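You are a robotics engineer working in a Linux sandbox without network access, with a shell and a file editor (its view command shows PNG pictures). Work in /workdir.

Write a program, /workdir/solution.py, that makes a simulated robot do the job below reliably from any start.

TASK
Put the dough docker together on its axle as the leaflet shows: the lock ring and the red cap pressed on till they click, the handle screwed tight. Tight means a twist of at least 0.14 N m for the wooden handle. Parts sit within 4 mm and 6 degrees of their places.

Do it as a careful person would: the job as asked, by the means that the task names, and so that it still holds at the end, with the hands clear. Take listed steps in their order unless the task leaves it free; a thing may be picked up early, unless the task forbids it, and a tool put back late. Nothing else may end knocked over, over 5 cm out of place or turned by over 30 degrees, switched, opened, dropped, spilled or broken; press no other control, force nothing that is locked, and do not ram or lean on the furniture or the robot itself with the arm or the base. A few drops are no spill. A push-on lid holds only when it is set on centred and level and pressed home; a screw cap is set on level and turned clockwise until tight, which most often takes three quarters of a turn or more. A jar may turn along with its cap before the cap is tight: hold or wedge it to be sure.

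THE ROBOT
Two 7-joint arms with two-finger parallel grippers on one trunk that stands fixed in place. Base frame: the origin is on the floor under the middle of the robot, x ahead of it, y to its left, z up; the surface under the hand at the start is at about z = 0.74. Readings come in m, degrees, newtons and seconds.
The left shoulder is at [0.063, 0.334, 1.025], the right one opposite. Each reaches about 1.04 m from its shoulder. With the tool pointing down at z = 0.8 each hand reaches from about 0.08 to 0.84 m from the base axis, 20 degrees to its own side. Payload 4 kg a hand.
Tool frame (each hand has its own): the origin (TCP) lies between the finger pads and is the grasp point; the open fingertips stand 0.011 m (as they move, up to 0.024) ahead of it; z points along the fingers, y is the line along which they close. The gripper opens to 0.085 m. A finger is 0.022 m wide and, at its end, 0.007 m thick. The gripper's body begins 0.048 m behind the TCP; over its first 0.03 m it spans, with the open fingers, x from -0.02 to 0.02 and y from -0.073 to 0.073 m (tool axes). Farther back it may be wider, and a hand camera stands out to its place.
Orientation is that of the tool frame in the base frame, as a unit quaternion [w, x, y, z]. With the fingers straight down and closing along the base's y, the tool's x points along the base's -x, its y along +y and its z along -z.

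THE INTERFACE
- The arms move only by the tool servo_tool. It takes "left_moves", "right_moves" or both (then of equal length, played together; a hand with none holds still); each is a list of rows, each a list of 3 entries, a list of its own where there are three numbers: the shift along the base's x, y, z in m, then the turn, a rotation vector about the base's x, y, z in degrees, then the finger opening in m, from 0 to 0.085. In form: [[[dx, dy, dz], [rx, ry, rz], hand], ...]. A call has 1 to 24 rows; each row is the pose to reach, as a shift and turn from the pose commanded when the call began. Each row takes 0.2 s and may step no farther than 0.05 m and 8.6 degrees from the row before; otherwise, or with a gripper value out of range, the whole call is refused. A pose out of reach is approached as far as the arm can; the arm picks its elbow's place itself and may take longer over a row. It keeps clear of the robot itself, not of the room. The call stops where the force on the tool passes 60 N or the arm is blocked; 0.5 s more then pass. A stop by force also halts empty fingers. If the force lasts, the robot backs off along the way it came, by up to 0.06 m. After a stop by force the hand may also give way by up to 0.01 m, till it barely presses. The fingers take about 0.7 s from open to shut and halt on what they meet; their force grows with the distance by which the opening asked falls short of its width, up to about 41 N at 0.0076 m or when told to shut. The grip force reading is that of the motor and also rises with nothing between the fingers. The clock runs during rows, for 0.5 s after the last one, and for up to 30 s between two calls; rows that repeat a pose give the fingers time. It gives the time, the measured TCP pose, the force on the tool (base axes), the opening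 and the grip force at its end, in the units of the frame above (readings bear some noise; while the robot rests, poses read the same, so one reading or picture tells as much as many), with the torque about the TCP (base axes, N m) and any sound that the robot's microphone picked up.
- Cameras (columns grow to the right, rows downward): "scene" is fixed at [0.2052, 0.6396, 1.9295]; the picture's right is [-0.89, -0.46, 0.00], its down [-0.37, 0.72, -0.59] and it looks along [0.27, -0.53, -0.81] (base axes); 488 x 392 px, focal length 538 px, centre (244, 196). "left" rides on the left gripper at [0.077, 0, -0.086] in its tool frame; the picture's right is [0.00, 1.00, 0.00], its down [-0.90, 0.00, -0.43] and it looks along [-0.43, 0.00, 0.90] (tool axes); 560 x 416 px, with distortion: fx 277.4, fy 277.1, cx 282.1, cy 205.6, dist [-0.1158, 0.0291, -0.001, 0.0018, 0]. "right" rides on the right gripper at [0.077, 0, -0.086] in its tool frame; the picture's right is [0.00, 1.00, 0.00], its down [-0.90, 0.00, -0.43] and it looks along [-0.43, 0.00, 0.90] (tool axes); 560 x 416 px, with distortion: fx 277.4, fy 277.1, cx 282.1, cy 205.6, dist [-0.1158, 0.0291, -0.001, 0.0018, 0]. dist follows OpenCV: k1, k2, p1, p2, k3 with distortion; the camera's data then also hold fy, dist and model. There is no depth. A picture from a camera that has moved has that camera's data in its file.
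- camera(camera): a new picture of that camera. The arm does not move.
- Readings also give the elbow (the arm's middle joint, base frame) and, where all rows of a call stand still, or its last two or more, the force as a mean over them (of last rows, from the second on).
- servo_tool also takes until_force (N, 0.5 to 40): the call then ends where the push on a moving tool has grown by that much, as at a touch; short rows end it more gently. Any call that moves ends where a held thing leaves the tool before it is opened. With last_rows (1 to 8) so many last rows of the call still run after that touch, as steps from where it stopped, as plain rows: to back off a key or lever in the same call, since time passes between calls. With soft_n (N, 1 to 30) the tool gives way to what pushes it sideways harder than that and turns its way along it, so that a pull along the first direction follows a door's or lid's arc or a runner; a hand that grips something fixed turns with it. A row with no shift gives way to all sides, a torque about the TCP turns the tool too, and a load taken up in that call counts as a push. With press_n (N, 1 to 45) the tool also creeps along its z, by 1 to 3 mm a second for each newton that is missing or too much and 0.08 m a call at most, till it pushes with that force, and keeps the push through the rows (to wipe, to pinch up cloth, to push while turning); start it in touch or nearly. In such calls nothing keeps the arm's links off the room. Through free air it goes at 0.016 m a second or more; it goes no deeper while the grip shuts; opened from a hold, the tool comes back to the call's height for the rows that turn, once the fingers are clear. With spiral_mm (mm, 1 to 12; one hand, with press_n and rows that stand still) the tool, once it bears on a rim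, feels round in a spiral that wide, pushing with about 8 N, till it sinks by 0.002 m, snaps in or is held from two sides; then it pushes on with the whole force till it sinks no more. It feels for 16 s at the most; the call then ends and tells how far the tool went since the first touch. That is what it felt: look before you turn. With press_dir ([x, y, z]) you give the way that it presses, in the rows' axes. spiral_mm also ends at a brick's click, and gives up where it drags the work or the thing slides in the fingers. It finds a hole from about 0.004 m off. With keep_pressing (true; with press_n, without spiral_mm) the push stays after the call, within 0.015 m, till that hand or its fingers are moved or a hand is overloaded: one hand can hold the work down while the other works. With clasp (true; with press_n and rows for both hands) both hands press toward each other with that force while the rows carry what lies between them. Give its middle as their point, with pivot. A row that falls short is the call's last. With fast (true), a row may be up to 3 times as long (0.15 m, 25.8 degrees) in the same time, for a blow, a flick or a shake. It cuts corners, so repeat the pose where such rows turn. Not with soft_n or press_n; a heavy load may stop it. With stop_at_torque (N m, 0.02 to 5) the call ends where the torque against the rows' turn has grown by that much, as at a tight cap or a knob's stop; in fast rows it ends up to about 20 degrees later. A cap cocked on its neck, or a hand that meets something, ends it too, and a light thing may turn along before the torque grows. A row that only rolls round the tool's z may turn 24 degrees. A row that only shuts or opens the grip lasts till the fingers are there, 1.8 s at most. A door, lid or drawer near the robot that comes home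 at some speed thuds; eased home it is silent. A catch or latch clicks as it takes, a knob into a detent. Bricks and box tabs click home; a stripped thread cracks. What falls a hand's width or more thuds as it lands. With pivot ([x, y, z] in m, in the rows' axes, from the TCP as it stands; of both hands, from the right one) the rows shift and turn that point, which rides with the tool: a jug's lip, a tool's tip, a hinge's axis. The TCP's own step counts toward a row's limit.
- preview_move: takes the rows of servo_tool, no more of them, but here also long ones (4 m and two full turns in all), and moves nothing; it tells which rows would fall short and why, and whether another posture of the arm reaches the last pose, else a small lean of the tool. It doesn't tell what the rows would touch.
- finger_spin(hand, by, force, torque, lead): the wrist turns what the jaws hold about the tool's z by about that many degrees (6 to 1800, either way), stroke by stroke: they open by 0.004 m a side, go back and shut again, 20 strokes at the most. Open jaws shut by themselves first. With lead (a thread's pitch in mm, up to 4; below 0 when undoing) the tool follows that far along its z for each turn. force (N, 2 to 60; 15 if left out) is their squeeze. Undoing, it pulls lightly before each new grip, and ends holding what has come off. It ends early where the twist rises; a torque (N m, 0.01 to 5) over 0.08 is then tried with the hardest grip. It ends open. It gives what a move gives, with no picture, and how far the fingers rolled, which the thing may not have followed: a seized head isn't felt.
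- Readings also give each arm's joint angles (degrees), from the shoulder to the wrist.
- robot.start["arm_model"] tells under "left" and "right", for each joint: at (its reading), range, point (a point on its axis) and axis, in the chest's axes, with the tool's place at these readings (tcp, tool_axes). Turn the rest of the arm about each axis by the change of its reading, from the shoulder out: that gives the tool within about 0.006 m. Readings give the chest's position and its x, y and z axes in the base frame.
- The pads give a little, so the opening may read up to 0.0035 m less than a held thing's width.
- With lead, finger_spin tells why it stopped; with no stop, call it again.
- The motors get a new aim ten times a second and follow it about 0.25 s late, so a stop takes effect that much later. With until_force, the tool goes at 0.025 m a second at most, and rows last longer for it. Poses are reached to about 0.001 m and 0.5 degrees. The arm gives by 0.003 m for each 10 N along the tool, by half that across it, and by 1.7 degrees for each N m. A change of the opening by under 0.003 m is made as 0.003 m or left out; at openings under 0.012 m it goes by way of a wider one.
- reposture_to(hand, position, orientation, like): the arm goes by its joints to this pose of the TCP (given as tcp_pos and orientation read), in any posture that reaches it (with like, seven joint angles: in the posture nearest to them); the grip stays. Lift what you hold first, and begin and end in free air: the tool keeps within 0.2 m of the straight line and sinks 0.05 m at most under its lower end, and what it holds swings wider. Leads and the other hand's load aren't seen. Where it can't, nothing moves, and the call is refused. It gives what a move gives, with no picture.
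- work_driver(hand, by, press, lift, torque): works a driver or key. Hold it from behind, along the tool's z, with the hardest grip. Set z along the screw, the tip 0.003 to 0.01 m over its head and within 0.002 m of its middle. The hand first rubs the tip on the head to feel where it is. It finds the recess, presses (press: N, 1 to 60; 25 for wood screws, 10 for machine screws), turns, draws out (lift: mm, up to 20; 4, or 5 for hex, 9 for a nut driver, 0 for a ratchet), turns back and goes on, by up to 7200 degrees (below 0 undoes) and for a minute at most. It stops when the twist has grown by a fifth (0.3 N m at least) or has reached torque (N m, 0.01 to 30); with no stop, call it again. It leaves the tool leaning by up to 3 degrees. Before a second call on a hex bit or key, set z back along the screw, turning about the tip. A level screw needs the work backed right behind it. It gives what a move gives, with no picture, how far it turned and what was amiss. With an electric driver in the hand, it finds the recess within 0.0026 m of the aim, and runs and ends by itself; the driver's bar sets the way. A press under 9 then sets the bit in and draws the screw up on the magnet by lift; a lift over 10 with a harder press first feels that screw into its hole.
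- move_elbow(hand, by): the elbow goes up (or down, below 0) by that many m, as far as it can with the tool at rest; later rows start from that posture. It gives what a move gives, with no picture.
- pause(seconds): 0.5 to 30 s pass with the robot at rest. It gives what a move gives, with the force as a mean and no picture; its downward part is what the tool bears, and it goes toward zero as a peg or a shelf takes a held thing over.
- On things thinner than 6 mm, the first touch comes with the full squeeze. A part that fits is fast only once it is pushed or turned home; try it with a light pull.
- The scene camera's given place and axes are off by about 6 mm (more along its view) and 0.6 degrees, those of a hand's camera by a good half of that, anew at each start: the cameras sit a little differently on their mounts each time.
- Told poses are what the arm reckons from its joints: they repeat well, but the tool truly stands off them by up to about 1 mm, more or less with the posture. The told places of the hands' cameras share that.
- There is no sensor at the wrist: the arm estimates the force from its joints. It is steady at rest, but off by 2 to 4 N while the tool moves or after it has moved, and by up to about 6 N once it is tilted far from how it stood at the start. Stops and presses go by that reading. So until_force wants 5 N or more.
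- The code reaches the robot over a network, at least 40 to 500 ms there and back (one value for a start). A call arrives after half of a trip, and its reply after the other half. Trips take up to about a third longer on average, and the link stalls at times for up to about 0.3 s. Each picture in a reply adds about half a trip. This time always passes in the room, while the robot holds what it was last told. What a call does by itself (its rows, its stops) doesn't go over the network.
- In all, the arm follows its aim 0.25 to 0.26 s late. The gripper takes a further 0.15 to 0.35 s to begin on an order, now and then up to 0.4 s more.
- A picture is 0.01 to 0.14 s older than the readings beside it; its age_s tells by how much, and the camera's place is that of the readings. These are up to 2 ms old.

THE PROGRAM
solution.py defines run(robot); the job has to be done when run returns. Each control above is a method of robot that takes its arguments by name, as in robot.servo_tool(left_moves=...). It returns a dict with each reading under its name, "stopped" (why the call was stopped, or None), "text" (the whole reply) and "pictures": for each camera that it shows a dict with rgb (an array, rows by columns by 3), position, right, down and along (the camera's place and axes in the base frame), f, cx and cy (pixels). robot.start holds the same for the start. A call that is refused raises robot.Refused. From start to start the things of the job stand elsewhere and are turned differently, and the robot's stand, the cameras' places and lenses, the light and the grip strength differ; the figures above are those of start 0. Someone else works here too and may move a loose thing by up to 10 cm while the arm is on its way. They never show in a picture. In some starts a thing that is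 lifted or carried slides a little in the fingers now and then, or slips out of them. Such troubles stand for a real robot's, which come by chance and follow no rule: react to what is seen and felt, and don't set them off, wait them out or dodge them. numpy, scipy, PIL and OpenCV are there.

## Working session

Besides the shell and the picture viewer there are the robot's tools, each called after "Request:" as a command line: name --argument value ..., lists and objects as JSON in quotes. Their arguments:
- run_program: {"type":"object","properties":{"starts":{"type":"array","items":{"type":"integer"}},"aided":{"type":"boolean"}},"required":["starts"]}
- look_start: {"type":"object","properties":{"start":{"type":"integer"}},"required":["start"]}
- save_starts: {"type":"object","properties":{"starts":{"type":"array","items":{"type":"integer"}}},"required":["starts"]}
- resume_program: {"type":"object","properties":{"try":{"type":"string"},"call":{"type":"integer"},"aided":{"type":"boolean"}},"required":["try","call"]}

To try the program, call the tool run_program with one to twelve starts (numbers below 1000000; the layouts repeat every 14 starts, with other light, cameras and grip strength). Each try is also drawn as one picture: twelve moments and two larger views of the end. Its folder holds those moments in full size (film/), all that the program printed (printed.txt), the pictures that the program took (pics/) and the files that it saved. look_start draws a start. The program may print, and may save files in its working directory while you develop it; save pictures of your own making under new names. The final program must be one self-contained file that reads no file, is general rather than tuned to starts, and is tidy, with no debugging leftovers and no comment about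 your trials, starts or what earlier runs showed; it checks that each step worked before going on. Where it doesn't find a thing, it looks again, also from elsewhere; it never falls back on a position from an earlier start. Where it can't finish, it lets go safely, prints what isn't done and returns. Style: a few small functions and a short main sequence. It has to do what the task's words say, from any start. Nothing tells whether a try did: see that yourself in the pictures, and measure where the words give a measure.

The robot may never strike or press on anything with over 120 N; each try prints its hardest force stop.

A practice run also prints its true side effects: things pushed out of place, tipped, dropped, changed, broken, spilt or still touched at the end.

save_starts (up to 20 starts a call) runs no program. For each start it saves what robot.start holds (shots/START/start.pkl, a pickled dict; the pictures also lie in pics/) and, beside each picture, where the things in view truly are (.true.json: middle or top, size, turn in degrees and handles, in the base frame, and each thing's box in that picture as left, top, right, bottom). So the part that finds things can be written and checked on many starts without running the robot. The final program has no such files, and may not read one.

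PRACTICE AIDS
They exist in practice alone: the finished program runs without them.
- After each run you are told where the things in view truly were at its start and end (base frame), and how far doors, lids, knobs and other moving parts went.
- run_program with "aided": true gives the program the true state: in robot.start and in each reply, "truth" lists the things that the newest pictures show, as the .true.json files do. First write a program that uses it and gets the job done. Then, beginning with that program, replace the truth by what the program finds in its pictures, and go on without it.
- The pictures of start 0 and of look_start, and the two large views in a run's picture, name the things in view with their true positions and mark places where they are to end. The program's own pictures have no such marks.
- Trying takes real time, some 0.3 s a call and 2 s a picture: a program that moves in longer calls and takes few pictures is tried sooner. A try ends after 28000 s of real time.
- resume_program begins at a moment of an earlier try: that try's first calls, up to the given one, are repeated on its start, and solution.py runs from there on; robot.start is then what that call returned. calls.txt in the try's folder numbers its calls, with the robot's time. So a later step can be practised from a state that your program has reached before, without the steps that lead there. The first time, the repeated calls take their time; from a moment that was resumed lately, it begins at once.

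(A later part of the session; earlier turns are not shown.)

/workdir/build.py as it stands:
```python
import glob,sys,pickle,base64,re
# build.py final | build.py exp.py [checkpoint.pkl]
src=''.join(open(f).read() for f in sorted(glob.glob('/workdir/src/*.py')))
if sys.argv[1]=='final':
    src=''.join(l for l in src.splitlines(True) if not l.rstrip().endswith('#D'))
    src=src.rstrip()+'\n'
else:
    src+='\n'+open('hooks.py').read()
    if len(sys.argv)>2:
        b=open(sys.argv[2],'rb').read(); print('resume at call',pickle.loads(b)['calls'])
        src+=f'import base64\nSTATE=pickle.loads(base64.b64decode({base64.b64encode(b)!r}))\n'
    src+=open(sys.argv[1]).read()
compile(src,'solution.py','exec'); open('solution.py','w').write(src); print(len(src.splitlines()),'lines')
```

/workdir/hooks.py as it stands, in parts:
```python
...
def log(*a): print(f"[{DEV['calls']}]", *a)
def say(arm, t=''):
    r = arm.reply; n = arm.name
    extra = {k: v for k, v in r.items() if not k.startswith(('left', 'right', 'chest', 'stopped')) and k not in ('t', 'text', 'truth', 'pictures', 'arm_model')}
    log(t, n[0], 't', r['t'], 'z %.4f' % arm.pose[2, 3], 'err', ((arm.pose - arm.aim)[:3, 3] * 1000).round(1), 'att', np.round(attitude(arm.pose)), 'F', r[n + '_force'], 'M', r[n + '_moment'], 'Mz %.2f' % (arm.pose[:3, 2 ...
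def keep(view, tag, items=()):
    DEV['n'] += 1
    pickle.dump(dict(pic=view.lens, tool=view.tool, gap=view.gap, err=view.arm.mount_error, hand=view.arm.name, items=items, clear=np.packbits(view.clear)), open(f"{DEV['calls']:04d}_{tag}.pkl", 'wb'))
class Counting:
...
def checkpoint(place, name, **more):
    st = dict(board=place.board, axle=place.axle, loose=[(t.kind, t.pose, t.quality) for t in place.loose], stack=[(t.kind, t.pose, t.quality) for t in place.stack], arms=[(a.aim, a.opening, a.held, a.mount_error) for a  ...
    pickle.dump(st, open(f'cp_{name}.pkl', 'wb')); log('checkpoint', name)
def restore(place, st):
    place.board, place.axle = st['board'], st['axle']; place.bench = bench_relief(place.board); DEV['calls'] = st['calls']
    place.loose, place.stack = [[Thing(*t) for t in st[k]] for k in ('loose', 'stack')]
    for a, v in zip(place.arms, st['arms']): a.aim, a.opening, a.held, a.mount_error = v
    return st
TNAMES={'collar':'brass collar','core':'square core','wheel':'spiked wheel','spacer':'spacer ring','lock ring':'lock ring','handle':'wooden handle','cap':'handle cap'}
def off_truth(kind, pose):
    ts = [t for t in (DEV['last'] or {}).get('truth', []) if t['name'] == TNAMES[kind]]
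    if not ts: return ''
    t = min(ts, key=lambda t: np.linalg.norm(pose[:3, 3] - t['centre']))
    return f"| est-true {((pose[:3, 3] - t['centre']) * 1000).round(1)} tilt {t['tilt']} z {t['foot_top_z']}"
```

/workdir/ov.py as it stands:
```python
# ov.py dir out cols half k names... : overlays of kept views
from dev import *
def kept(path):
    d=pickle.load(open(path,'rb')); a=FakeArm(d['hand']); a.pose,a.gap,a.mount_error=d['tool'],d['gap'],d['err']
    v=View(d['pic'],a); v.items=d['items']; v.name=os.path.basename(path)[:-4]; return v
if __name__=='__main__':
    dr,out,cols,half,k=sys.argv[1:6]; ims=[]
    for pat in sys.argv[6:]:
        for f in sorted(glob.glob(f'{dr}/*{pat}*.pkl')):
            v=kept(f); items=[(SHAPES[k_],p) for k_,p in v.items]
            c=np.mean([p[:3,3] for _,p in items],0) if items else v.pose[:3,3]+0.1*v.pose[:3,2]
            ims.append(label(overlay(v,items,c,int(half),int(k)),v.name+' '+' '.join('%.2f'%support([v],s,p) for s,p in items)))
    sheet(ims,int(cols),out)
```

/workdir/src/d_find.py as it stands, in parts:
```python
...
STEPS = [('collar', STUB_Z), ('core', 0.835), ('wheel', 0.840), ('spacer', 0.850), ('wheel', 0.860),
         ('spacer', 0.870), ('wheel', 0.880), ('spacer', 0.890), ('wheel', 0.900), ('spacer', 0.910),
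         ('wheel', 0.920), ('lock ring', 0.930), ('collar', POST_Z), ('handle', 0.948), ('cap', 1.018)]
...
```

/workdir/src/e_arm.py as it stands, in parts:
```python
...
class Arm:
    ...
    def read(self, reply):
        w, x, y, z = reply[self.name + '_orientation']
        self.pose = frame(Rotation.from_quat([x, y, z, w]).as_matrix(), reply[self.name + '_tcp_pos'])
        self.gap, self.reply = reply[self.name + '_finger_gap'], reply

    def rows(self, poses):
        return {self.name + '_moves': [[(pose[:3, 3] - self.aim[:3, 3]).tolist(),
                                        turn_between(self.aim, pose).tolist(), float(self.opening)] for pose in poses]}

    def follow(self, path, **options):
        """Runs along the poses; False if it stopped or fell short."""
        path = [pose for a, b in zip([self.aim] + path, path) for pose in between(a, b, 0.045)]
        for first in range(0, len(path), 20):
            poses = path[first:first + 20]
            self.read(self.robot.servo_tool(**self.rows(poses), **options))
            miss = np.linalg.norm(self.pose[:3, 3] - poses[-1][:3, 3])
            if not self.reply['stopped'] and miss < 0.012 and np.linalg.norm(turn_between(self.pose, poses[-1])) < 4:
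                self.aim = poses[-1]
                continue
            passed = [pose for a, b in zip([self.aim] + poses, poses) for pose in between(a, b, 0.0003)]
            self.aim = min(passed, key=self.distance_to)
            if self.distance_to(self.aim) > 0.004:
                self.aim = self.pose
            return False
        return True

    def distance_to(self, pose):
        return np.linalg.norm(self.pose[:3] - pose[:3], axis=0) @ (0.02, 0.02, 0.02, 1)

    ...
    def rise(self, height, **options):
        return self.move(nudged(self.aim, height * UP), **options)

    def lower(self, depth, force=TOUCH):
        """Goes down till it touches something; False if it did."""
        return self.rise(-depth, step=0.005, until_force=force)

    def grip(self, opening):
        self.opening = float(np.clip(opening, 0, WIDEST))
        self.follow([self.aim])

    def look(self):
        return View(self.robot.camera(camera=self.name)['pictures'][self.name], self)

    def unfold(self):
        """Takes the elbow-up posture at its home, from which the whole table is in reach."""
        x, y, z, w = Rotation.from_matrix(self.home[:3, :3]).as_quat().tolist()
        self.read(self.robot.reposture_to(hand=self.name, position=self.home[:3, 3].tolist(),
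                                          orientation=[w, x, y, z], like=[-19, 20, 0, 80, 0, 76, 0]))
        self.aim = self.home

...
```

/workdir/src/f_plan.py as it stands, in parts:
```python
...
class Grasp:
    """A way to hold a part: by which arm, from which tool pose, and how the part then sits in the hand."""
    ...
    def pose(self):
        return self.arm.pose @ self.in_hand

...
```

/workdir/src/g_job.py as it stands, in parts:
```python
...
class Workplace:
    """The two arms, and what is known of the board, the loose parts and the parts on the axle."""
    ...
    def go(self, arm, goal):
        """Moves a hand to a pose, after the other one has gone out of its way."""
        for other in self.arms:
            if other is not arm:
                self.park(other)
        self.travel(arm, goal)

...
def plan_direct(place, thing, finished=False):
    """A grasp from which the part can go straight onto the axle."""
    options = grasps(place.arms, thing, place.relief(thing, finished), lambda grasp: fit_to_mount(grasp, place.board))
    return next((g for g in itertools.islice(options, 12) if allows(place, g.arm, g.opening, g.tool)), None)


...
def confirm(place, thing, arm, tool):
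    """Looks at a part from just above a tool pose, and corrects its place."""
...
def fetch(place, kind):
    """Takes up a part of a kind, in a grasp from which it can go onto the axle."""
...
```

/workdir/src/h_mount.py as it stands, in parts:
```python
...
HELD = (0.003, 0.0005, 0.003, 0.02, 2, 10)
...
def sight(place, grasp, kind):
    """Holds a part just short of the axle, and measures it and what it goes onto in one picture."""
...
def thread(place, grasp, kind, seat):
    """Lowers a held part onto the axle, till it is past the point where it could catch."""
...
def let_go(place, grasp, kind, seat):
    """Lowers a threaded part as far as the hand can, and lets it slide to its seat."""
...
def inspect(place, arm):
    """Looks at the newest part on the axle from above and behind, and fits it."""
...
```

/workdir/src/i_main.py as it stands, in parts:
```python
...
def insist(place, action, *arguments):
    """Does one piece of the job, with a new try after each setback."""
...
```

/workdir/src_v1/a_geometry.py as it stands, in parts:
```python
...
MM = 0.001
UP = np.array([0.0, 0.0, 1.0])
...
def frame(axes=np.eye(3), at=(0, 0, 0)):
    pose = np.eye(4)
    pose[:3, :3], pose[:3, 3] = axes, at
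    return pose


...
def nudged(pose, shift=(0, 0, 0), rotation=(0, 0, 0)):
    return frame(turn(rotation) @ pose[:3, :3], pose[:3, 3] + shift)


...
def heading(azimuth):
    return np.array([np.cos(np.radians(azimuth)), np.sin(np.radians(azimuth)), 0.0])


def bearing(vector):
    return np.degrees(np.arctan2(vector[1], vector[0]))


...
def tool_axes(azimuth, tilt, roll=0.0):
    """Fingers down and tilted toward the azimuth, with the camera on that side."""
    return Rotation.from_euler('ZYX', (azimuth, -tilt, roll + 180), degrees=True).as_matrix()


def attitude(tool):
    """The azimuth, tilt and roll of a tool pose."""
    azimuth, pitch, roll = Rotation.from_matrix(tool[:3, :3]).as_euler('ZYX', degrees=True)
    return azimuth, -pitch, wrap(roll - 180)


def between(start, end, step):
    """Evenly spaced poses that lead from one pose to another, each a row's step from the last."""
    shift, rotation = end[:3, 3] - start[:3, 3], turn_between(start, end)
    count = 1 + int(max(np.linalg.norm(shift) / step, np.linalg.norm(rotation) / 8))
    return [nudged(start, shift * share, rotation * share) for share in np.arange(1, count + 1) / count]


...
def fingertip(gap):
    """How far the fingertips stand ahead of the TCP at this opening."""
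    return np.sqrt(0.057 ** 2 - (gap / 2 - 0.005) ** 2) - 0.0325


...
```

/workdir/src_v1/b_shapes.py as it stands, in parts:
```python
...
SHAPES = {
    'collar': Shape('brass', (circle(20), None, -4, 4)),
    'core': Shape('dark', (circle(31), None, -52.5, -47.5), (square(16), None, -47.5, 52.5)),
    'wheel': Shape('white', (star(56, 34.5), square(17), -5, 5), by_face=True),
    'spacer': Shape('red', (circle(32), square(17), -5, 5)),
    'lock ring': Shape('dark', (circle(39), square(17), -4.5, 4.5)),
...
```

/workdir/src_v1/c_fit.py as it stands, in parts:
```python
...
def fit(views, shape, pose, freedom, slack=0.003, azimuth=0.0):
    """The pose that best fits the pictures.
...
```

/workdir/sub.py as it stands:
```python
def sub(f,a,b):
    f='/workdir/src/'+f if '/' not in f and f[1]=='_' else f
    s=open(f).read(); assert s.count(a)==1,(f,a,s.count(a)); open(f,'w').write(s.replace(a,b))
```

Request:
run_program --starts '[1]' --aided true

```text
start 1: the program ran to its end; ended at 608 s after 286 calls; force stops 0; side effects: none; picture: runs/013_start1/film.png
truly, at the start (base frame, m): brass collar middle [0.502, -0.376, 0.756], turned -139.0 degrees; brass collar middle [0.503, -0.208, 0.756], turned -109.0 degrees; square core middle [0.723, -0.221, 0.805], turned -137.0 degrees; spiked wheel middle [0.727, -0.004, 0.757], turned -57.0 degrees; spacer ring middle [0.587, -0.08, 0.757], turned -10.0 degrees; spiked wheel middle [0.713, 0.157, 0.757], turned -92.0 degrees; spacer ring middle [0.565, -0.415, 0.757], turned -142.0 degrees; spiked wheel middle [0.76, 0.264, 0.757], turned 127.0 degrees; spacer ring middle [0.661, -0.23, 0.757], turned -109.0 degrees; spiked wheel middle [0.614, 0.089, 0.757], turned 125.0 degrees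; spacer ring middle [0.694, -0.339, 0.757], turned -51.0 degrees; spiked wheel middle [0.617, 0.2, 0.757], turned -93.0 degrees; lock ring middle [0.604, 0.304, 0.756], turned 74.0 degrees; wooden handle middle [0.572, -0.232, 0.764], turned 34.0 degrees; handle cap middle [0.516, -0.102, 0.76], turned -161.0 degrees; docker axle middle [0.639, -0.065, 0.856], turned -92.0 degrees
truly, at the end (base frame, m): brass collar middle [0.502, -0.376, 0.756], turned -139.0 degrees; square core middle [0.639, -0.066, 0.888], turned -154.0 degrees; spiked wheel middle [0.639, -0.065, 0.845], turned -65.0 degrees; spiked wheel middle [0.639, -0.066, 0.884], turned -154.0 degrees; spiked wheel middle [0.639, -0.065, 0.924], turned 115.0 degrees; spiked wheel middle [0.639, -0.066, 0.865], turned 115.0 degrees; spiked wheel middle [0.639, -0.066, 0.904], turned -65.0 degrees; lock ring middle [0.639, -0.065, 0.937], turned 26.0 degrees; wooden handle middle [0.572, -0.232, 0.764], turned 34.0 degrees; handle cap middle [0.516, -0.102, 0.76], turned -161.0 degrees; docker axle middle [0.639, -0.066, 0.856], turned -93.0 degrees; docker board middle [0.618, -0.065, 0.771], turned -92.0 degrees; dough docker leaflet middle [0.875, -0.075, 0.873], turned -92.0 degrees
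317 q [-8, 38, 1, 117, 16, 3, -20]  
[247] sight spacer held [-0.7  0.5 -2.8] [-0.   0.3 -0.1] 0.96 target [ 0.6381 -0.0678] 25.7 0.94 | est-true [-1.5 -2.4 -2. ] tilt 0 z [0.978, 0.988]
[249]   offer (0, 0) bottom 0.9360 off [-0.   0.4] r t 541.8 z 0.9685 err [-0.1  0.5  2. ] att [66. 22. -1.] F [1.3, -2.3, 1.7] M [0.17, 0.46, 0.22] Mz -0.02 gap 0.0317 q [-2, 42, -36, 72, 11, 55, 38]  
[250]   low 0.9106 r t 543.7 z 0.9431 err [-0.2  0.5  2.5] att [66. 22. -1.] F [1.4, -2.0, 1.8] M [0.21, 0.44, 0.17] Mz 0.03 gap 0.0317 q [-2, 43, -36, 74, 12, 52, 38]  
[253] inspect spacer [ 0.3  1.5 -2.1] 0.94 | est-true [-0.6 -1.4 -1.1] tilt 0 z [0.909, 0.919]
[253] done spacer 687
[253] checkpoint s10
[257] confirm wheel [-0.2 -0.9 -0. ] [ 0.  -0.   0.1] [0.95]
[261] picked wheel l t 562.8 z 0.7770 err [-1.  -0.4  0.9] att [-8. 22. -0.] F [-0.2, 0.0, 0.1] M [-0.05, 0.12, -0.01] Mz -0.02 gap 0.0544 q [5, 55, 0, 75, -2, 28, 5]  
[264] sight wheel held [-0.  -1.1 -1.1] [-0.   0.7  0.2] 0.89 target [ 0.6373 -0.0669] 26.4 0.94 | est-true [-1.7 -1.2 -0.8] tilt 0 z [0.976, 0.986]
[266]   offer (0, 0) bottom 0.9342 off [-1.1 -0.4] l t 574.2 z 0.9600 err [-1.1 -0.4  0.2] att [-19.  23.  -0.] F [1.8, 0.8, 0.1] M [-0.09, 0.28, -0.02] Mz -0.05 gap 0.0544 q [38, 42, 1, 64, 8, 52, -22]  
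[267]   low 0.9201 l t 575.5 z 0.9459 err [-1.2  0.2  0.3] att [-19.  23.  -0.] F [0.6, 0.7, -0.5] M [-0.12, 0.04, -0.01] Mz -0.04 gap 0.0544 q [38, 43, 1, 66, 8, 50, -23]  
[270] inspect wheel [-0.1  0.3 -1.8] 0.93 | est-true [-1.8 -1.5 -0.8] tilt 0 z [0.919, 0.929]
[270] done wheel 733
[270] checkpoint s11
[273] confirm lock ring [ 0.2 -0.7  0. ] [-0. -0.  0.] [0.65]
[277] picked lock ring l t 591.0 z 0.7788 err [-1.1 -0.2  0.5] att [-3. 22. -0.] F [0.9, 0.8, 0.5] M [0.01, 0.18, -0.13] Mz 0.12 gap 0.0383 q [2, 41, -1, 111, 0, 6, 1]  
[280] sight lock ring held [-0.4 -1.3 -1.8] [ 0.   0.8 -1.6] 0.9 target [ 0.6366 -0.066 ] 25.9 0.91 | est-true [-2.5 -0.1 -1.9] tilt 0 z [0.976, 0.985]
[282]   offer (0, 0) bottom 0.9345 off [-0.5 -0.1] l t 602.4 z 0.9630 err [-0.4 -0.1  0.5] att [-52.  23.  -0.] F [-0.9, 0.2, 0.9] M [0.06, -0.05, 0.06] Mz -0.03 gap 0.0383 q [23, 44, -16, 63, 4, 53, 18]  
[283]   low 0.9303 l t 603.3 z 0.9588 err [-0.8  0.2  0.8] att [-53.  23.  -0.] F [-0.5, 0.8, 1.4] M [0.02, -0.13, -0.03] Mz 0.07 gap 0.0383 q [23, 44, -16, 64, 4, 52, 18]  
[286] inspect lock ring [ 0.6 -1.   1.5] 0.83 | est-true [-1.8 -1.9 -1. ] tilt 0 z [0.932, 0.941]
[286] done lock ring 775
[286] checkpoint s12
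```

```bash
cd /workdir && sed 's/np.float64//g' runs/013_start1/printed.txt | grep -E "Setback|offer|sight|inspect|clearing|put down|touched|preview" | sed -E 's/ [lr] t .*//' | cut -c1-170; ls runs/013_start1/cp_*
```

```text
[27] clearing spacer [ 0.5863 -0.0806  0.757 ]
Setback: stopped in row 10 (right hand): the held thing left the tool; the commanded pose is now the measured one.
[45] clearing spacer [ 0.5852 -0.0705  0.7569]
[56] put down 0.7
[78] sight collar held [-1.2 -0.4 -2.5] [-0.   0.3  0.3] 0.96 target [ 0.6371 -0.0661] 60.0 0.76 | est-true [-1.9 -1.1 -2. ] tilt 0 z [0.977, 0.985]
[80]   offer (0, 0) bottom 0.9557 off [0.2 0.1]
[84] inspect collar [ 0.3  0.3 -1.1] 0.81 | est-true [-1.6 -0.8 -1.1] tilt 0 z [0.827, 0.835]
[94] sight core held [-0.   0.1  1.1] [ 0.   0.6 -0. ] 0.57 target [ 0.6377 -0.0666] 60.0 0.68 | est-true [-1.3 -1.3  1.9] tilt 1 z [0.976, 1.082]
[96]   offer (0, 0) bottom 0.9558 off [0.  0.2]
[101] inspect core [-0.  -0.3 -0.4] 0.58 | est-true [-1.3 -0.9 -0.9] tilt 0 z [0.835, 0.94]
Setback: stopped in row 14 (left hand): the held thing left the tool; the commanded pose is now the measured one.
[131] sight wheel held [-0.2 -1.  -1.5] [0.  0.9 0.6] 0.91 target [ 0.6377 -0.0673] 24.0 0.73 | est-true [-1.5 -1.7 -1.2] tilt 0 z [0.976, 0.986]
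[133]   offer (0, 0) bottom 0.9344 off [-0.2 -0.3]
[137] inspect wheel [-0.3  1.1 -0. ] 0.92 | est-true [-1.6 -1.2 -0. ] tilt 0 z [0.84, 0.85]
[147] sight spacer held [-0.4  0.3 -1.9] [ 0.   0.1 -0.2] 0.97 target [ 0.6375 -0.0669] 24.6 0.95 | est-true [-2.1 -1.5 -1.1] tilt 0 z [0.975, 0.985]
[149]   offer (0, 0) bottom 0.9344 off [-0.4 -0.3]
[153] inspect spacer [ 1.1  0.5 -1.2] 0.94 | est-true [-0.4 -1.4 -1.2] tilt 0 z [0.85, 0.86]
[163] sight wheel held [-0.4 -1.3 -1.4] [-0.   1.  -0.2] 0.87 target [ 0.6371 -0.0667] 24.7 0.93 | est-true [-2.2 -0.9 -1.1] tilt 0 z [0.976, 0.986]
[165]   offer (0, 0) bottom 0.9336 off [-0.6 -0.3]
[169] inspect wheel [ 1.   0.  -0.3] 0.9 | est-true [-2.  -0.6 -0.3] tilt 0 z [0.86, 0.87]
[180] sight spacer held [-0.7  0.3 -1.9] [-0.   0.2 -0.4] 0.97 target [ 0.638  -0.0675] 26.3 0.95 | est-true [-1.2 -2.  -1.6] tilt 0 z [0.977, 0.987]
[182]   offer (0, 0) bottom 0.9361 off [0.4 0.8]
[186] inspect spacer [ 0.5  1.4 -0.8] 0.91 | est-true [-0.5 -1.1 -0.8] tilt 0 z [0.87, 0.88]
[196] sight wheel held [-0.6 -1.2 -1.3] [ 0.   0.2 -0. ] 0.74 target [ 0.6371 -0.0662] 25.7 0.89 | est-true [-1.9 -0.5 -0.8] tilt 0 z [0.975, 0.985]
[198]   offer (0, 0) bottom 0.9342 off [-0.6  0.2]
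[202] inspect wheel [ 0.2 -0.4 -1.2] 0.91 | est-true [-1.7 -0.6 -1.2] tilt 0 z [0.88, 0.89]
[213] sight spacer held [-0.2 -0.5 -1.5] [0.  0.1 0.3] 0.97 target [ 0.6373 -0.0657] 25.6 0.95 | est-true [-2.  -0.4 -1.4] tilt 0 z [0.978, 0.988]
[215]   offer (0, 0) bottom 0.9361 off [-0.2 -0.2]
[219] inspect spacer [ 0.8 -0.8 -2.1] 0.86 | est-true [-0.9 -0.6 -2.1] tilt 0 z [0.89, 0.9]
[230] sight wheel held [-1.  -0.6 -1.8] [ 0.   0.8 -0.6] 0.89 target [ 0.6378 -0.0672] 25.1 0.85 | est-true [-2.1 -2.3 -1.4] tilt 0 z [0.975, 0.986]
[232]   offer (0, 0) bottom 0.9344 off [-1.1 -0.2]
[236] inspect wheel [-0.4  0.4 -1.4] 0.93 | est-true [-1.6 -0.8 -0.4] tilt 0 z [0.899, 0.909]
[247] sight spacer held [-0.7  0.5 -2.8] [-0.   0.3 -0.1] 0.96 target [ 0.6381 -0.0678] 25.7 0.94 | est-true [-1.5 -2.4 -2. ] tilt 0 z [0.978, 0.988]
[249]   offer (0, 0) bottom 0.9360 off [-0.   0.4]
[253] inspect spacer [ 0.3  1.5 -2.1] 0.94 | est-true [-0.6 -1.4 -1.1] tilt 0 z [0.909, 0.919]
[264] sight wheel held [-0.  -1.1 -1.1] [-0.   0.7  0.2] 0.89 target [ 0.6373 -0.0669] 26.4 0.94 | est-true [-1.7 -1.2 -0.8] tilt 0 z [0.976, 0.986]
[266]   offer (0, 0) bottom 0.9342 off [-1.1 -0.4]
[270] inspect wheel [-0.1  0.3 -1.8] 0.93 | est-true [-1.8 -1.5 -0.8] tilt 0 z [0.919, 0.929]
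[280] sight lock ring held [-0.4 -1.3 -1.8] [ 0.   0.8 -1.6] 0.9 target [ 0.6366 -0.066 ] 25.9 0.91 | est-true [-2.5 -0.1 -1.9] tilt 0 z [0.976, 0.985]
[282]   offer (0, 0) bottom 0.9345 off [-0.5 -0.1]
[286] inspect lock ring [ 0.6 -1.   1.5] 0.83 | est-true [-1.8 -1.9 -1. ] tilt 0 z [0.932, 0.941]
runs/013_start1/cp_begun.pkl
runs/013_start1/cp_s0.pkl
runs/013_start1/cp_s1.pkl
runs/013_start1/cp_s10.pkl
runs/013_start1/cp_s11.pkl
runs/013_start1/cp_s12.pkl
runs/013_start1/cp_s2.pkl
runs/013_start1/cp_s3.pkl
runs/013_start1/cp_s4.pkl
runs/013_start1/cp_s5.pkl
runs/013_start1/cp_s6.pkl
runs/013_start1/cp_s7.pkl
runs/013_start1/cp_s8.pkl
runs/013_start1/cp_s9.pkl
```

```bash
cd /workdir
cat > x3.py <<'EOF'
def step(place, kind, seat):
    grasp = fetch(place, kind)
    thread(place, grasp, kind, seat)
    let_go(place, grasp, kind, seat)
    inspect(place, grasp.arm)
def run(robot):
    place = Workplace(Counting(robot)); restore(place, STATE); t0=time.time()
    arm = place.arms[0]
    at = np.r_[place.axle[:2, 3], 0.941]
    axes = tool_axes(bearing(at - arm.shoulder), 15)
    tool = frame(axes, at - axes @ (-0.010, 0, fingertip(0.025)))
    arm.opening = 0.025
    place.go(arm, nudged(tool, 0.03 * UP))
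    arm.lower(0.02); say(arm, 'above')
    arm.rise(-0.016, step=0.002, until_force=6); say(arm, f'touch {(arm.pose-tool)[2,3]*1000:.1f}')
    for i in range(9):
        arm.rise(-0.002); say(arm, f'press {(arm.pose-tool)[2,3]*1000:.1f}')
        if 'click' in arm.reply['text']: print(arm.reply['text']); print(list(arm.reply)); break
        if arm.reply['left_force'][2] > 48: break
    arm.rise(0.04)
    inspect(place, arm)
    checkpoint(place, 'pressed')
    insist(place, step, *STEPS[12])
    checkpoint(place, 's13')
    grasp = insist(place, fetch, 'handle')
    checkpoint(place, 'handle', in_hand=grasp.in_hand)
    sight(place, grasp, 'handle')
EOF
sed -i 's/a.opening, a.held, a.mount_error) for a in place.arms\]/a.opening, a.held and dict(a.held.__dict__, arm=None, shape=None), a.mount_error) for a in place.arms]/' hooks.py
python3 - <<'EOF'
s=open('hooks.py').read()
s=s.replace('''    for a, v in zip(place.arms, st['arms']): a.aim, a.opening, a.held, a.mount_error = v
''','''    for a, v in zip(place.arms, st['arms']):
        a.aim, a.opening, held, a.mount_error = v
        if held: a.held = Grasp.__new__(Grasp); a.held.__dict__.update(held, arm=a, shape=SHAPES[held['kind']])
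''')
open('hooks.py','w').write(s)
EOF
python3 build.py x3.py runs/013_start1/cp_s12.pkl
```

```text
resume at call 286
1364 lines
```

Request:
resume_program --try "013_start1" --call 286 --aided true

```text
start 1: the program ran to its end; ended at 768 s after 94 calls; force stops 0; side effects: dk handle is still touched; picture: runs/014_start1/film.png
truly, at the start (base frame, m): brass collar middle [0.502, -0.376, 0.756], turned -139.0 degrees; brass collar middle [0.503, -0.208, 0.756], turned -109.0 degrees; square core middle [0.723, -0.221, 0.805], turned -137.0 degrees; spiked wheel middle [0.727, -0.004, 0.757], turned -57.0 degrees; spacer ring middle [0.587, -0.08, 0.757], turned -10.0 degrees; spiked wheel middle [0.713, 0.157, 0.757], turned -92.0 degrees; spacer ring middle [0.565, -0.415, 0.757], turned -142.0 degrees; spiked wheel middle [0.76, 0.264, 0.757], turned 127.0 degrees; spacer ring middle [0.661, -0.23, 0.757], turned -109.0 degrees; spiked wheel middle [0.614, 0.089, 0.757], turned 125.0 degrees; spacer ring middle [0.694, -0.339, 0.757], turned -51.0 degrees; spiked wheel middle [0.617, 0.2, 0.757], turned -93.0 degrees; lock ring middle [0.604, 0.304, 0.756], turned 74.0 degrees; wooden handle middle [0.572, -0.232, 0.764], turned 34.0 degrees; handle cap middle [0.516, -0.102, 0.76], turned -161.0 degrees; docker axle middle [0.639, -0.065, 0.856], turned -92.0 degrees
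truly, at the end (base frame, m): brass collar middle [0.638, -0.065, 0.944], turned -83.0 degrees; square core middle [0.639, -0.066, 0.888], turned -154.0 degrees; spiked wheel middle [0.639, -0.066, 0.845], turned -65.0 degrees; spiked wheel middle [0.639, -0.066, 0.884], turned -154.0 degrees; spiked wheel middle [0.639, -0.065, 0.924], turned 116.0 degrees; spiked wheel middle [0.639, -0.066, 0.865], turned 116.0 degrees; spiked wheel middle [0.639, -0.066, 0.904], turned -65.0 degrees; lock ring middle [0.639, -0.066, 0.936], turned 26.0 degrees; wooden handle middle [0.602, -0.082, 1.014], turned -65.0 degrees; handle cap middle [0.516, -0.102, 0.76], turned -161.0 degrees; docker axle middle [0.639, -0.066, 0.856], turned -92.0 degrees; docker board middle [0.618, -0.065, 0.771], turned -92.0 degrees; dough docker leaflet middle [0.875, -0.075, 0.873], turned -92.0 degrees
.06 gap 0.0072 q [-2, 34, 4, 129, 15, -5, -17]  
Setback: the fingers missed the collar.
[318] loose [('collar', [0.505, -0.376, 0.756], 0, np.float64(0.64))]
[321] confirm collar [-0.1  0.   0. ] [-0.  -0.   0.3] [0.96]
[325] picked collar r t 670.7 z 0.7841 err [0. 0. 0.] att [-8. 22. -0.] F [1.9, -0.3, 1.8] M [0.17, 0.34, 0.14] Mz -0.09 gap 0.0079 q [1, 34, 9, 129, 33, -7, -36] stopped in row 1 (right hand): the held thing left the tool; the comma 
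Setback: the fingers missed the collar.
[328] drifted r t 676.5 z 1.0800 err [-0.4  0.   0. ] att [-19.   4.   0.] F [1.7, -0.2, 0.5] M [0.34, 0.59, 0.02] Mz -0.01 gap 0.018 q [-37, 20, -27, 78, 10, 80, -8]  
[335] loose [('collar', [0.514, -0.377, 0.756], 0, np.float64(0.61))]
[338] confirm collar [ 0.3 -0.1  0. ] [ 0. -0.  0.] [0.97]
[342] picked collar r t 699.9 z 0.7797 err [ 0.3 -0.4 -0.5] att [-7. 22.  0.] F [1.2, -0.7, 2.1] M [0.32, 0.42, 0.2] Mz -0.08 gap 0.0196 q [-4, 36, 3, 127, 20, -5, -21]  
[344] sight collar held [-1.2  0.1 -3.5] [-0.   0.6 -0. ] 0.87 target [ 0.6371 -0.0668] 85.9 0.59 | est-true [-2.5 -1.4 -3.5] tilt 0 z [0.976, 0.984]
[346]   offer (0, 0) bottom 0.9549 off [-0.4 -0.6] r t 707.8 z 0.9860 err [-0.5 -0.6 -0.1] att [25. 23.  0.] F [2.0, -0.7, 2.8] M [0.17, 0.62, 0.38] Mz -0.19 gap 0.0193 q [9, 34, -26, 79, 20, 49, -14]  
[347]   low 0.9402 r t 709.1 z 0.9713 err [-0.1 -0.7  0. ] att [25. 23.  0.] F [2.1, -1.1, 2.6] M [0.23, 0.64, 0.35] Mz -0.14 gap 0.0193 q [9, 35, -25, 80, 21, 46, -15]  
[350] inspect collar [ 0.   0.7 -2.8] 0.8 | est-true [-0.9 -1.2 -2.8] tilt 0 z [0.94, 0.948]
[350] checkpoint s13
[353] confirm handle [-2.7 -1.6 -0. ] [ 0.  -0.   0.4] [0.84 0.81]
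[357] picked handle r t 725.5 z 0.7804 err [-0.5 -0.8  0.5] att [ 34. -28.   0.] F [1.0, 1.2, -0.2] M [-0.01, 0.29, 0.01] Mz -0.08 gap 0.0239 q [8, 66, -20, 54, 24, 90, 7]  
[362] put down -1.1 r t 735.3 z 0.7913 err [ 0.5 -0.2 -0.1] att [56. 62. -0.] F [2.1, -3.4, 2.7] M [0.06, 0.53, 0.59] Mz 0.14 gap 0.0239 q [-64, 84, -62, 119, 45, 0, 54]  
[371] loose [('handle', [0.559, -0.238, 0.79], 0, np.float64(0.71))]
[374] confirm handle [-0.9  0.4 -0. ] [ 0.   0.  -1.1] [0.98]
[378] picked handle r t 764.5 z 0.8151 err [-0.  -0.3 -0.4] att [-34.  22.  -0.] F [1.0, -0.6, 2.7] M [0.26, 0.5, 0.14] Mz -0.16 gap 0.0239 q [-1, 43, -35, 108, -112, -45, 68]  
[378] checkpoint handle
[380] sight handle held [-0.4 -0.1 -3.7] [ 0.  -0.9 -0.3] 0.72 target [ 0.637  -0.0667] 115.9 0.74 | est-true [-1.5 -1.1 -3.6] tilt 1 z [0.975, 1.052]
```

```bash
cd /workdir && sed 's/np.float64//g' runs/014_start1/printed.txt | head -32 | cut -c1-420
```

```text
[288] above l t 612.0 z 0.9772 err [-0.6  0.4  0.4] att [-34.  15.  -0.] F [0.2, 0.6, 0.7] M [-0.14, 0.16, 0.02] Mz -0.07 gap 0.0252 q [32, 48, -6, 49, 5, 69, -2]  
[289] touch 0.0 l t 614.5 z 0.9668 err [-0.2 -0.5  6. ] att [-34.  15.  -0.] F [-1.2, -0.4, 5.8] M [0.09, -0.02, -0.08] Mz 0.10 gap 0.0252 q [32, 48, -6, 50, 5, 67, -2]  
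[290] press -0.1 l t 615.4 z 0.9667 err [-0.1 -0.5  7.9] att [-34.  16.  -0.] F [-1.3, -0.1, 6.4] M [0.02, -0.07, -0.09] Mz 0.10 gap 0.0252 q [32, 48, -6, 51, 5, 66, -2]  
[291] press -0.2 l t 616.4 z 0.9666 err [-0.1 -0.8  9.8] att [-34.  16.   0.] F [-0.7, 0.4, 8.8] M [-0.01, -0.01, -0.1] Mz 0.10 gap 0.0252 q [32, 48, -6, 51, 5, 66, -2]  
[292] press -0.3 l t 617.3 z 0.9665 err [ 0.3 -0.9 11.7] att [-34.  16.   0.] F [-1.5, 1.8, 11.2] M [-0.17, 0.03, -0.15] Mz 0.10 gap 0.0252 q [32, 48, -6, 51, 5, 66, -2]  
[293] press -0.4 l t 618.2 z 0.9664 err [0. 0. 0.] att [-34.  16.  -0.] F [-0.8, 1.4, 13.0] M [-0.05, 0.01, -0.16] Mz 0.14 gap 0.0252 q [32, 47, -6, 51, 5, 66, -2]  
[294] press -0.5 l t 619.1 z 0.9663 err [ 0.3 -0.2  1.9] att [-34.  16.   0.] F [-0.6, 1.1, 15.5] M [0.04, 0.08, -0.12] Mz 0.11 gap 0.0252 q [32, 47, -6, 52, 5, 65, -2]  
[295] press -0.7 l t 620.0 z 0.9661 err [ 0.8 -0.3  3.7] att [-34.  16.   0.] F [-1.5, 1.1, 17.5] M [0.04, 0.11, -0.11] Mz 0.10 gap 0.0252 q [32, 47, -6, 52, 5, 65, -2]  
[296] press -0.8 l t 620.9 z 0.9660 err [ 0.9 -0.7  5.6] att [-34.  16.  -0.] F [-1.6, 2.0, 19.7] M [0.02, 0.06, -0.11] Mz 0.10 gap 0.0252 q [32, 47, -6, 52, 5, 65, -2]  
[297] press -1.4 l t 621.8 z 0.9654 err [ 0.7 -0.7  7. ] att [-34.  16.   0.] F [-1.4, 2.6, 21.4] M [0.04, 0.24, -0.14] Mz 0.11 gap 0.0256 q [32, 47, -5, 52, 5, 65, -2]  {'heard': 'snap'}
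[298] press -1.5 l t 622.8 z 0.9653 err [ 1.  -0.9  8.9] att [-34.  16.   0.] F [-1.9, 2.7, 23.3] M [0.06, 0.22, -0.12] Mz 0.09 gap 0.0256 q [32, 47, -6, 52, 5, 65, -2]  
[301] inspect lock ring [ 0.5 -0.9  0.4] 0.85 | est-true [-1.9 -0.8 -1.1] tilt 0 z [0.931, 0.94]
[301] checkpoint pressed
[305] confirm collar [-0.6 -0.4  0. ] [ 0.  -0.   1.4] [0.94]
[309] picked collar r t 642.2 z 0.7865 err [1.2 0.5 6.3] att [-8. 22. -0.] F [2.9, -0.5, 7.2] M [0.28, 0.58, 0.02] Mz 0.06 gap 0.0072 q [-2, 34, 4, 129, 15, -5, -17]  
Setback: the fingers missed the collar.
[318] loose [('collar', [0.505, -0.376, 0.756], 0, (0.64))]
[321] confirm collar [-0.1  0.   0. ] [-0.  -0.   0.3] [0.96]
[325] picked collar r t 670.7 z 0.7841 err [0. 0. 0.] att [-8. 22. -0.] F [1.9, -0.3, 1.8] M [0.17, 0.34, 0.14] Mz -0.09 gap 0.0079 q [1, 34, 9, 129, 33, -7, -36] stopped in row 1 (right hand): the held thing left the tool; the comma 
Setback: the fingers missed the collar.
[328] drifted r t 676.5 z 1.0800 err [-0.4  0.   0. ] att [-19.   4.   0.] F [1.7, -0.2, 0.5] M [0.34, 0.59, 0.02] Mz -0.01 gap 0.018 q [-37, 20, -27, 78, 10, 80, -8]  
[335] loose [('collar', [0.514, -0.377, 0.756], 0, (0.61))]
[338] confirm collar [ 0.3 -0.1  0. ] [ 0. -0.  0.] [0.97]
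[342] picked collar r t 699.9 z 0.7797 err [ 0.3 -0.4 -0.5] att [-7. 22.  0.] F [1.2, -0.7, 2.1] M [0.32, 0.42, 0.2] Mz -0.08 gap 0.0196 q [-4, 36, 3, 127, 20, -5, -21]  
[344] sight collar held [-1.2  0.1 -3.5] [-0.   0.6 -0. ] 0.87 target [ 0.6371 -0.0668] 85.9 0.59 | est-true [-2.5 -1.4 -3.5] tilt 0 z [0.976, 0.984]
[346]   offer (0, 0) bottom 0.9549 off [-0.4 -0.6] r t 707.8 z 0.9860 err [-0.5 -0.6 -0.1] att [25. 23.  0.] F [2.0, -0.7, 2.8] M [0.17, 0.62, 0.38] Mz -0.19 gap 0.0193 q [9, 34, -26, 79, 20, 49, -14]  
[347]   low 0.9402 r t 709.1 z 0.9713 err [-0.1 -0.7  0. ] att [25. 23.  0.] F [2.1, -1.1, 2.6] M [0.23, 0.64, 0.35] Mz -0.14 gap 0.0193 q [9, 35, -25, 80, 21, 46, -15]  
[350] inspect collar [ 0.   0.7 -2.8] 0.8 | est-true [-0.9 -1.2 -2.8] tilt 0 z [0.94, 0.948]
[350] checkpoint s13
[353] confirm handle [-2.7 -1.6 -0. ] [ 0.  -0.   0.4] [0.84 0.81]
[357] picked handle r t 725.5 z 0.7804 err [-0.5 -0.8  0.5] att [ 34. -28.   0.] F [1.0, 1.2, -0.2] M [-0.01, 0.29, 0.01] Mz -0.08 gap 0.0239 q [8, 66, -20, 54, 24, 90, 7]  
[362] put down -1.1 r t 735.3 z 0.7913 err [ 0.5 -0.2 -0.1] att [56. 62. -0.] F [2.1, -3.4, 2.7] M [0.06, 0.53, 0.59] Mz 0.14 gap 0.0239 q [-64, 84, -62, 119, 45, 0, 54]  
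```

```bash
cd /workdir
python3 ov.py runs/014_start1 a 4 100 2 hover sight; sed -n 300,345p runs/014_start1/calls.txt | tr '\n' ';' | sed 's/servo_tool/s/g'; ls runs/014_start1/film; grep -rh "commanded" runs/*/printed.txt | cut -c1-300 | sort | uniq | head -5
```

```text
300 626.5 s s;301 626.8 s camera;302 627.9 s preview_move;303 632.4 s s;304 635.6 s s;305 635.9 s camera;306 637.0 s preview_move;307 638.6 s s;308 640.7 s s;309 642.2 s s;310 643.9 s s;311 645.6 s s;312 649.4 s s;313 652.5 s s;314 652.7 s camera;315 655.2 s s;316 655.4 s camera;317 657.9 s s;318 658.1 s camera;319 660.8 s preview_move;320 664.0 s s;321 664.2 s camera;322 665.3 s preview_move;323 666.7 s s;324 668.8 s s;325 670.7 s s;326 672.0 s s;327 673.5 s s;328 676.5 s s;329 678.6 s reposture_to;330 681.6 s s;331 681.8 s camera;332 684.3 s s;333 684.5 s camera;334 687.1 s s;335 687.3 s camera;336 689.9 s preview_move;337 693.1 s s;338 693.3 s camera;339 694.5 s preview_move;340 696.0 s s;341 698.1 s s;342 699.9 s s;343 703.8 s s;344 704.0 s camera;345 705.9 s s;00_0s.png
01_40s.png
02_67s.png
03_121s.png
04_156s.png
05_199s.png
06_267s.png
07_333s.png
08_415s.png
09_521s.png
10_644s.png
11_768s.png
   down t 57.2 p [ 0.6529 -0.1042  0.988 ] err [0. 0. 0.] rerr [0. 0. 0.] F [0.8, 0.2, 1.0] M [0.06, 0.29, 0.04] gap 0.0194 40.4 stopped in row 6 (right hand): the force on the tool changed by as much as was asked; the commanded pose now lies on the row's line, as far along as the tool got {'stopped
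   down t 67.7 p [ 0.6509 -0.1055  0.9888] err [0. 0. 0.] rerr [0. 0. 0.] F [0.8, -0.3, 0.9] M [0.07, 0.17, 0.1] gap 0.0194 40.6 stopped in row 7 (right hand): the force on the tool changed by as much as was asked; the commanded pose now lies on the row's line, as far along as the tool got {'stopped
   down t 74.7 p [ 0.6525 -0.1065  0.9885] err [0. 0. 0.] rerr [0. 0. 0.] F [-1.0, 0.2, 0.1] M [0.12, 0.0, 0.0] gap 0.0194 41.0 stopped in row 7 (right hand): the force on the tool changed by as much as was asked; the commanded pose now lies on the row's line, as far along as the tool got {'stopped 
   down t 85.0 p [ 0.6517 -0.107   0.989 ] err [0. 0. 0.] rerr [0. 0. 0.] F [-0.8, 0.7, 0.8] M [0.02, 0.02, 0.05] gap 0.0194 40.3 stopped in row 6 (right hand): the force on the tool changed by as much as was asked; the commanded pose now lies on the row's line, as far along as the tool got {'stoppe
Setback: stopped in row 10 (right hand): the held thing left the tool; the commanded pose is now the measured one.
```

View /workdir/v/a.png

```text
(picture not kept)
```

```bash
cd /workdir && python3 - <<'EOF'
from sub import sub
s=open('src/e_arm.py').read(); a=s.index('    def follow'); b=s.index('    def distance_to')
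s=s[:a]+'''    def follow(self, path, **options):
        """Runs along the poses; False if it stopped or fell short."""
        path = [pose for a, b in zip([self.aim] + path, path) for pose in between(a, b, 0.045)]
        for first in range(0, len(path), 20):
            poses = path[first:first + 20]
            self.read(self.robot.servo_tool(**self.rows(poses), **options))
            if "on the row's line" in self.reply['text']:
                passed = [pose for a, b in zip([self.aim] + poses, poses) for pose in between(a, b, 0.0003, 0.3)]
                self.aim = min(passed, key=self.distance_to)
            else:
                self.aim = self.pose if 'now the measured' in self.reply['text'] else poses[-1]
            if self.reply['stopped'] or self.distance_to(poses[-1]) > 0.012 and not options:
                log('follow:', self.reply['text'].split('\\n')[0][:200], self.reply['stopped'])  #D
                return False
        return True

'''+s[b:]
open('src/e_arm.py','w').write(s)
sub('a_geometry.py','def between(start, end, step):','def between(start, end, step, angle=8):')
sub('a_geometry.py','np.linalg.norm(rotation) / 8))','np.linalg.norm(rotation) / angle))')
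EOF
cat > x4.py <<'EOF'
def run(robot):
    place = Workplace(Counting(robot)); restore(place, STATE); t0=time.time()
    arm = place.arms[1]
    # what an unreachable pose does to the commanded pose
    goal = nudged(arm.aim, (0.25, 0, 0.05)); arm.follow(between(arm.aim, goal, 0.04)); print(arm.reply['text']); say(arm, 'far')
    r = robot.servo_tool(right_moves=[[[-0.04, 0, 0], [0, 0, 0], 0.085]]); arm.read(r); print(r['text'][:300], arm.pose[:3, 3]); arm.unfold()
    thing = min((t for t in place.loose if t.kind == 'collar'), key=lambda t: t.pose[1, 3])
    for dz, dx in ((0, 0), (0, 0), (-1.5, 0), (-3, 0), (1, 0), (2, 0), (0, 2), (0, -2), (0, -4), (3, 0)):
        grasp = plan_direct(place, thing); arm.opening = grasp.opening
        confirm(place, thing, arm, grasp.tool); grasp = plan_direct(place, thing)
        tool = nudged(grasp.tool, dz * MM * UP + dx * MM * heading(attitude(grasp.tool)[0]))
        place.go(arm, nudged(tool, 0.03 * UP)); arm.lower(0.03); say(arm, f'== dz {dz} dx {dx} in_hand {grasp.in_hand[:3, 3]}')
        arm.grip(grasp.width - 0.012); say(arm, '   gripped')
        arm.rise(0.03); v = arm.look(); say(arm, '   lifted')
        held = fit([v], thing.shape, arm.pose @ np.linalg.inv(tool) @ thing.pose, HELD, 0.003, attitude(tool)[0]); keep(v, 'lift', [('collar', held)]); log('    ', off_truth('collar', arm.pose @ np.linalg.inv(tool) @ thing.pose))
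        arm.lower(0.03); arm.grip(grasp.opening); arm.rise(0.03)
EOF
python3 build.py x4.py runs/013_start1/cp_begun.pkl
```

```text
resume at call 27
1352 lines
```

Request:
resume_program --try "013_start1" --call 26 --aided true

```text
start 1: the program ran to its end; ended at 222 s after 123 calls; force stops 0; side effects: none; picture: runs/015_start1/film.png
truly, at the start (base frame, m): brass collar middle [0.502, -0.376, 0.756], turned -139.0 degrees; brass collar middle [0.503, -0.208, 0.756], turned -109.0 degrees; square core middle [0.723, -0.221, 0.805], turned -137.0 degrees; spiked wheel middle [0.727, -0.004, 0.757], turned -57.0 degrees; spacer ring middle [0.587, -0.08, 0.757], turned -10.0 degrees; spiked wheel middle [0.713, 0.157, 0.757], turned -92.0 degrees; spacer ring middle [0.565, -0.415, 0.757], turned -142.0 degrees; spiked wheel middle [0.76, 0.264, 0.757], turned 127.0 degrees; spacer ring middle [0.661, -0.23, 0.757], turned -109.0 degrees; spiked wheel middle [0.614, 0.089, 0.757], turned 125.0 degrees; spacer ring middle [0.694, -0.339, 0.757], turned -51.0 degrees; spiked wheel middle [0.617, 0.2, 0.757], turned -93.0 degrees; lock ring middle [0.604, 0.304, 0.756], turned 74.0 degrees; wooden handle middle [0.572, -0.232, 0.764], turned 34.0 degrees; handle cap middle [0.516, -0.102, 0.76], turned -161.0 degrees; docker axle middle [0.639, -0.065, 0.856], turned -92.0 degrees
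truly, at the end (base frame, m): brass collar middle [0.504, -0.372, 0.756], turned -149.0 degrees; brass collar middle [0.503, -0.208, 0.756], turned -109.0 degrees; square core middle [0.723, -0.221, 0.805], turned -137.0 degrees; spiked wheel middle [0.727, -0.004, 0.757], turned -57.0 degrees; spacer ring middle [0.587, -0.08, 0.757], turned -10.0 degrees; spiked wheel middle [0.713, 0.157, 0.757], turned -92.0 degrees; spacer ring middle [0.565, -0.415, 0.757], turned -142.0 degrees; spiked wheel middle [0.76, 0.264, 0.757], turned 127.0 degrees; spacer ring middle [0.661, -0.23, 0.757], turned -109.0 degrees; spiked wheel middle [0.614, 0.089, 0.757], turned 125.0 degrees; spacer ring middle [0.694, -0.339, 0.757], turned -51.0 degrees; spiked wheel middle [0.617, 0.2, 0.757], turned -93.0 degrees; lock ring middle [0.604, 0.304, 0.756], turned 74.0 degrees; wooden handle middle [0.572, -0.232, 0.764], turned 34.0 degrees; handle cap middle [0.516, -0.102, 0.76], turned -161.0 degrees; docker board middle [0.618, -0.065, 0.771], turned -92.0 degrees
t 171.0 z 0.7803 err [-0.4  0.3  0.1] att [-5. 22. -0.] F [2.3, -1.2, 2.3] M [0.3, 0.42, 0.18] Mz -0.07 gap 0.036 q [-6, 35, 1, 129, 8, -6, -7]  
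[108]    gripped r t 172.3 z 0.7802 err [-0.5  0.2  0. ] att [-5. 22. -0.] F [2.3, -1.1, 2.4] M [0.3, 0.44, 0.18] Mz -0.07 gap 0.0193 q [-6, 35, 1, 129, 8, -6, -7]  
[110]    lifted r t 173.4 z 0.8105 err [ 0.6 -0.4  0.3] att [-5. 22. -0.] F [1.6, -0.5, 1.1] M [0.14, 0.44, -0.06] Mz 0.09 gap 0.0193 q [-7, 30, -1, 128, 8, 0, -7]  
[110]      | est-true [-1.8 -0.2  0.3] tilt 0 z [0.782, 0.79]
[116] confirm collar [0.6 0.6 0. ] [ 0.  -0.  -0.1] [0.97]
[119] == dz 0 dx -2 in_hand [-0.007  -0.      0.0233] r t 185.6 z 0.7799 err [-0.4 -0.3 -0.3] att [-5. 22. -0.] F [2.0, -0.4, 2.0] M [0.26, 0.69, 0.22] Mz -0.13 gap 0.036 q [-5, 35, 1, 130, 7, -7, -6]  
[120]    gripped r t 187.1 z 0.7800 err [-0.1 -0.1 -0.2] att [-5. 22. -0.] F [2.0, -0.4, 1.6] M [0.27, 0.62, 0.15] Mz -0.06 gap 0.0193 q [-5, 35, 1, 130, 7, -7, -6]  
[122]    lifted r t 188.0 z 0.8105 err [-0.5 -0.2  0.3] att [-5. 22. -0.] F [1.9, -0.6, 1.5] M [0.02, 0.46, 0.01] Mz -0.02 gap 0.0193 q [-6, 30, 0, 129, 8, 0, -6]  
[122]      | est-true [-2.3 -0.4  0.3] tilt 0 z [0.782, 0.79]
[128] confirm collar [0.2 0.  0. ] [-0.  -0.  -0.9] [0.95]
[131] == dz 0 dx -4 in_hand [-0.007   0.      0.0233] r t 200.3 z 0.7799 err [ 0.2 -0.2 -0.3] att [-6. 22. -0.] F [1.2, -0.1, 2.3] M [0.21, 0.43, 0.37] Mz -0.28 gap 0.036 q [-4, 35, 2, 130, 7, -7, -7]  
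[132]    gripped r t 201.6 z 0.7800 err [ 0.2 -0.1 -0.2] att [-6. 22. -0.] F [1.2, -0.2, 2.5] M [0.23, 0.43, 0.38] Mz -0.28 gap 0.0193 q [-4, 35, 2, 130, 7, -7, -7]  
[134]    lifted r t 202.7 z 0.8106 err [0.2 0.3 0.4] att [-6. 22. -0.] F [2.1, 0.5, -0.3] M [0.1, 0.52, -0.01] Mz 0.03 gap 0.0193 q [-6, 30, 0, 129, 7, -1, -7]  
[134]      | est-true [-1.3  0.2  0.4] tilt 0 z [0.782, 0.79]
[140] confirm collar [-0.5  0.8  0. ] [-0. -0. -1.] [0.91]
[143] == dz 3 dx 0 in_hand [-0.007   0.      0.0233] r t 214.7 z 0.7832 err [ 0.2  0.3 -0. ] att [-7. 22.  0.] F [1.4, -0.4, 2.1] M [0.16, 0.42, 0.32] Mz -0.26 gap 0.036 q [-3, 34, 2, 129, 6, -6, -8]  
[144]    gripped r t 216.0 z 0.7832 err [ 0.1  0.3 -0. ] att [-7. 22.  0.] F [1.5, -0.4, 2.0] M [0.18, 0.42, 0.32] Mz -0.25 gap 0.0193 q [-3, 34, 2, 129, 6, -6, -8]  
[146]    lifted r t 217.1 z 0.8139 err [0.1 0.1 0.7] att [-7. 22.  0.] F [0.8, -0.5, 0.4] M [0.31, 0.19, 0.06] Mz 0.05 gap 0.0193 q [-4, 29, 1, 128, 6, 0, -8]  
[146]      | est-true [-2.  -0.2  0.7] tilt 0 z [0.782, 0.79]
```

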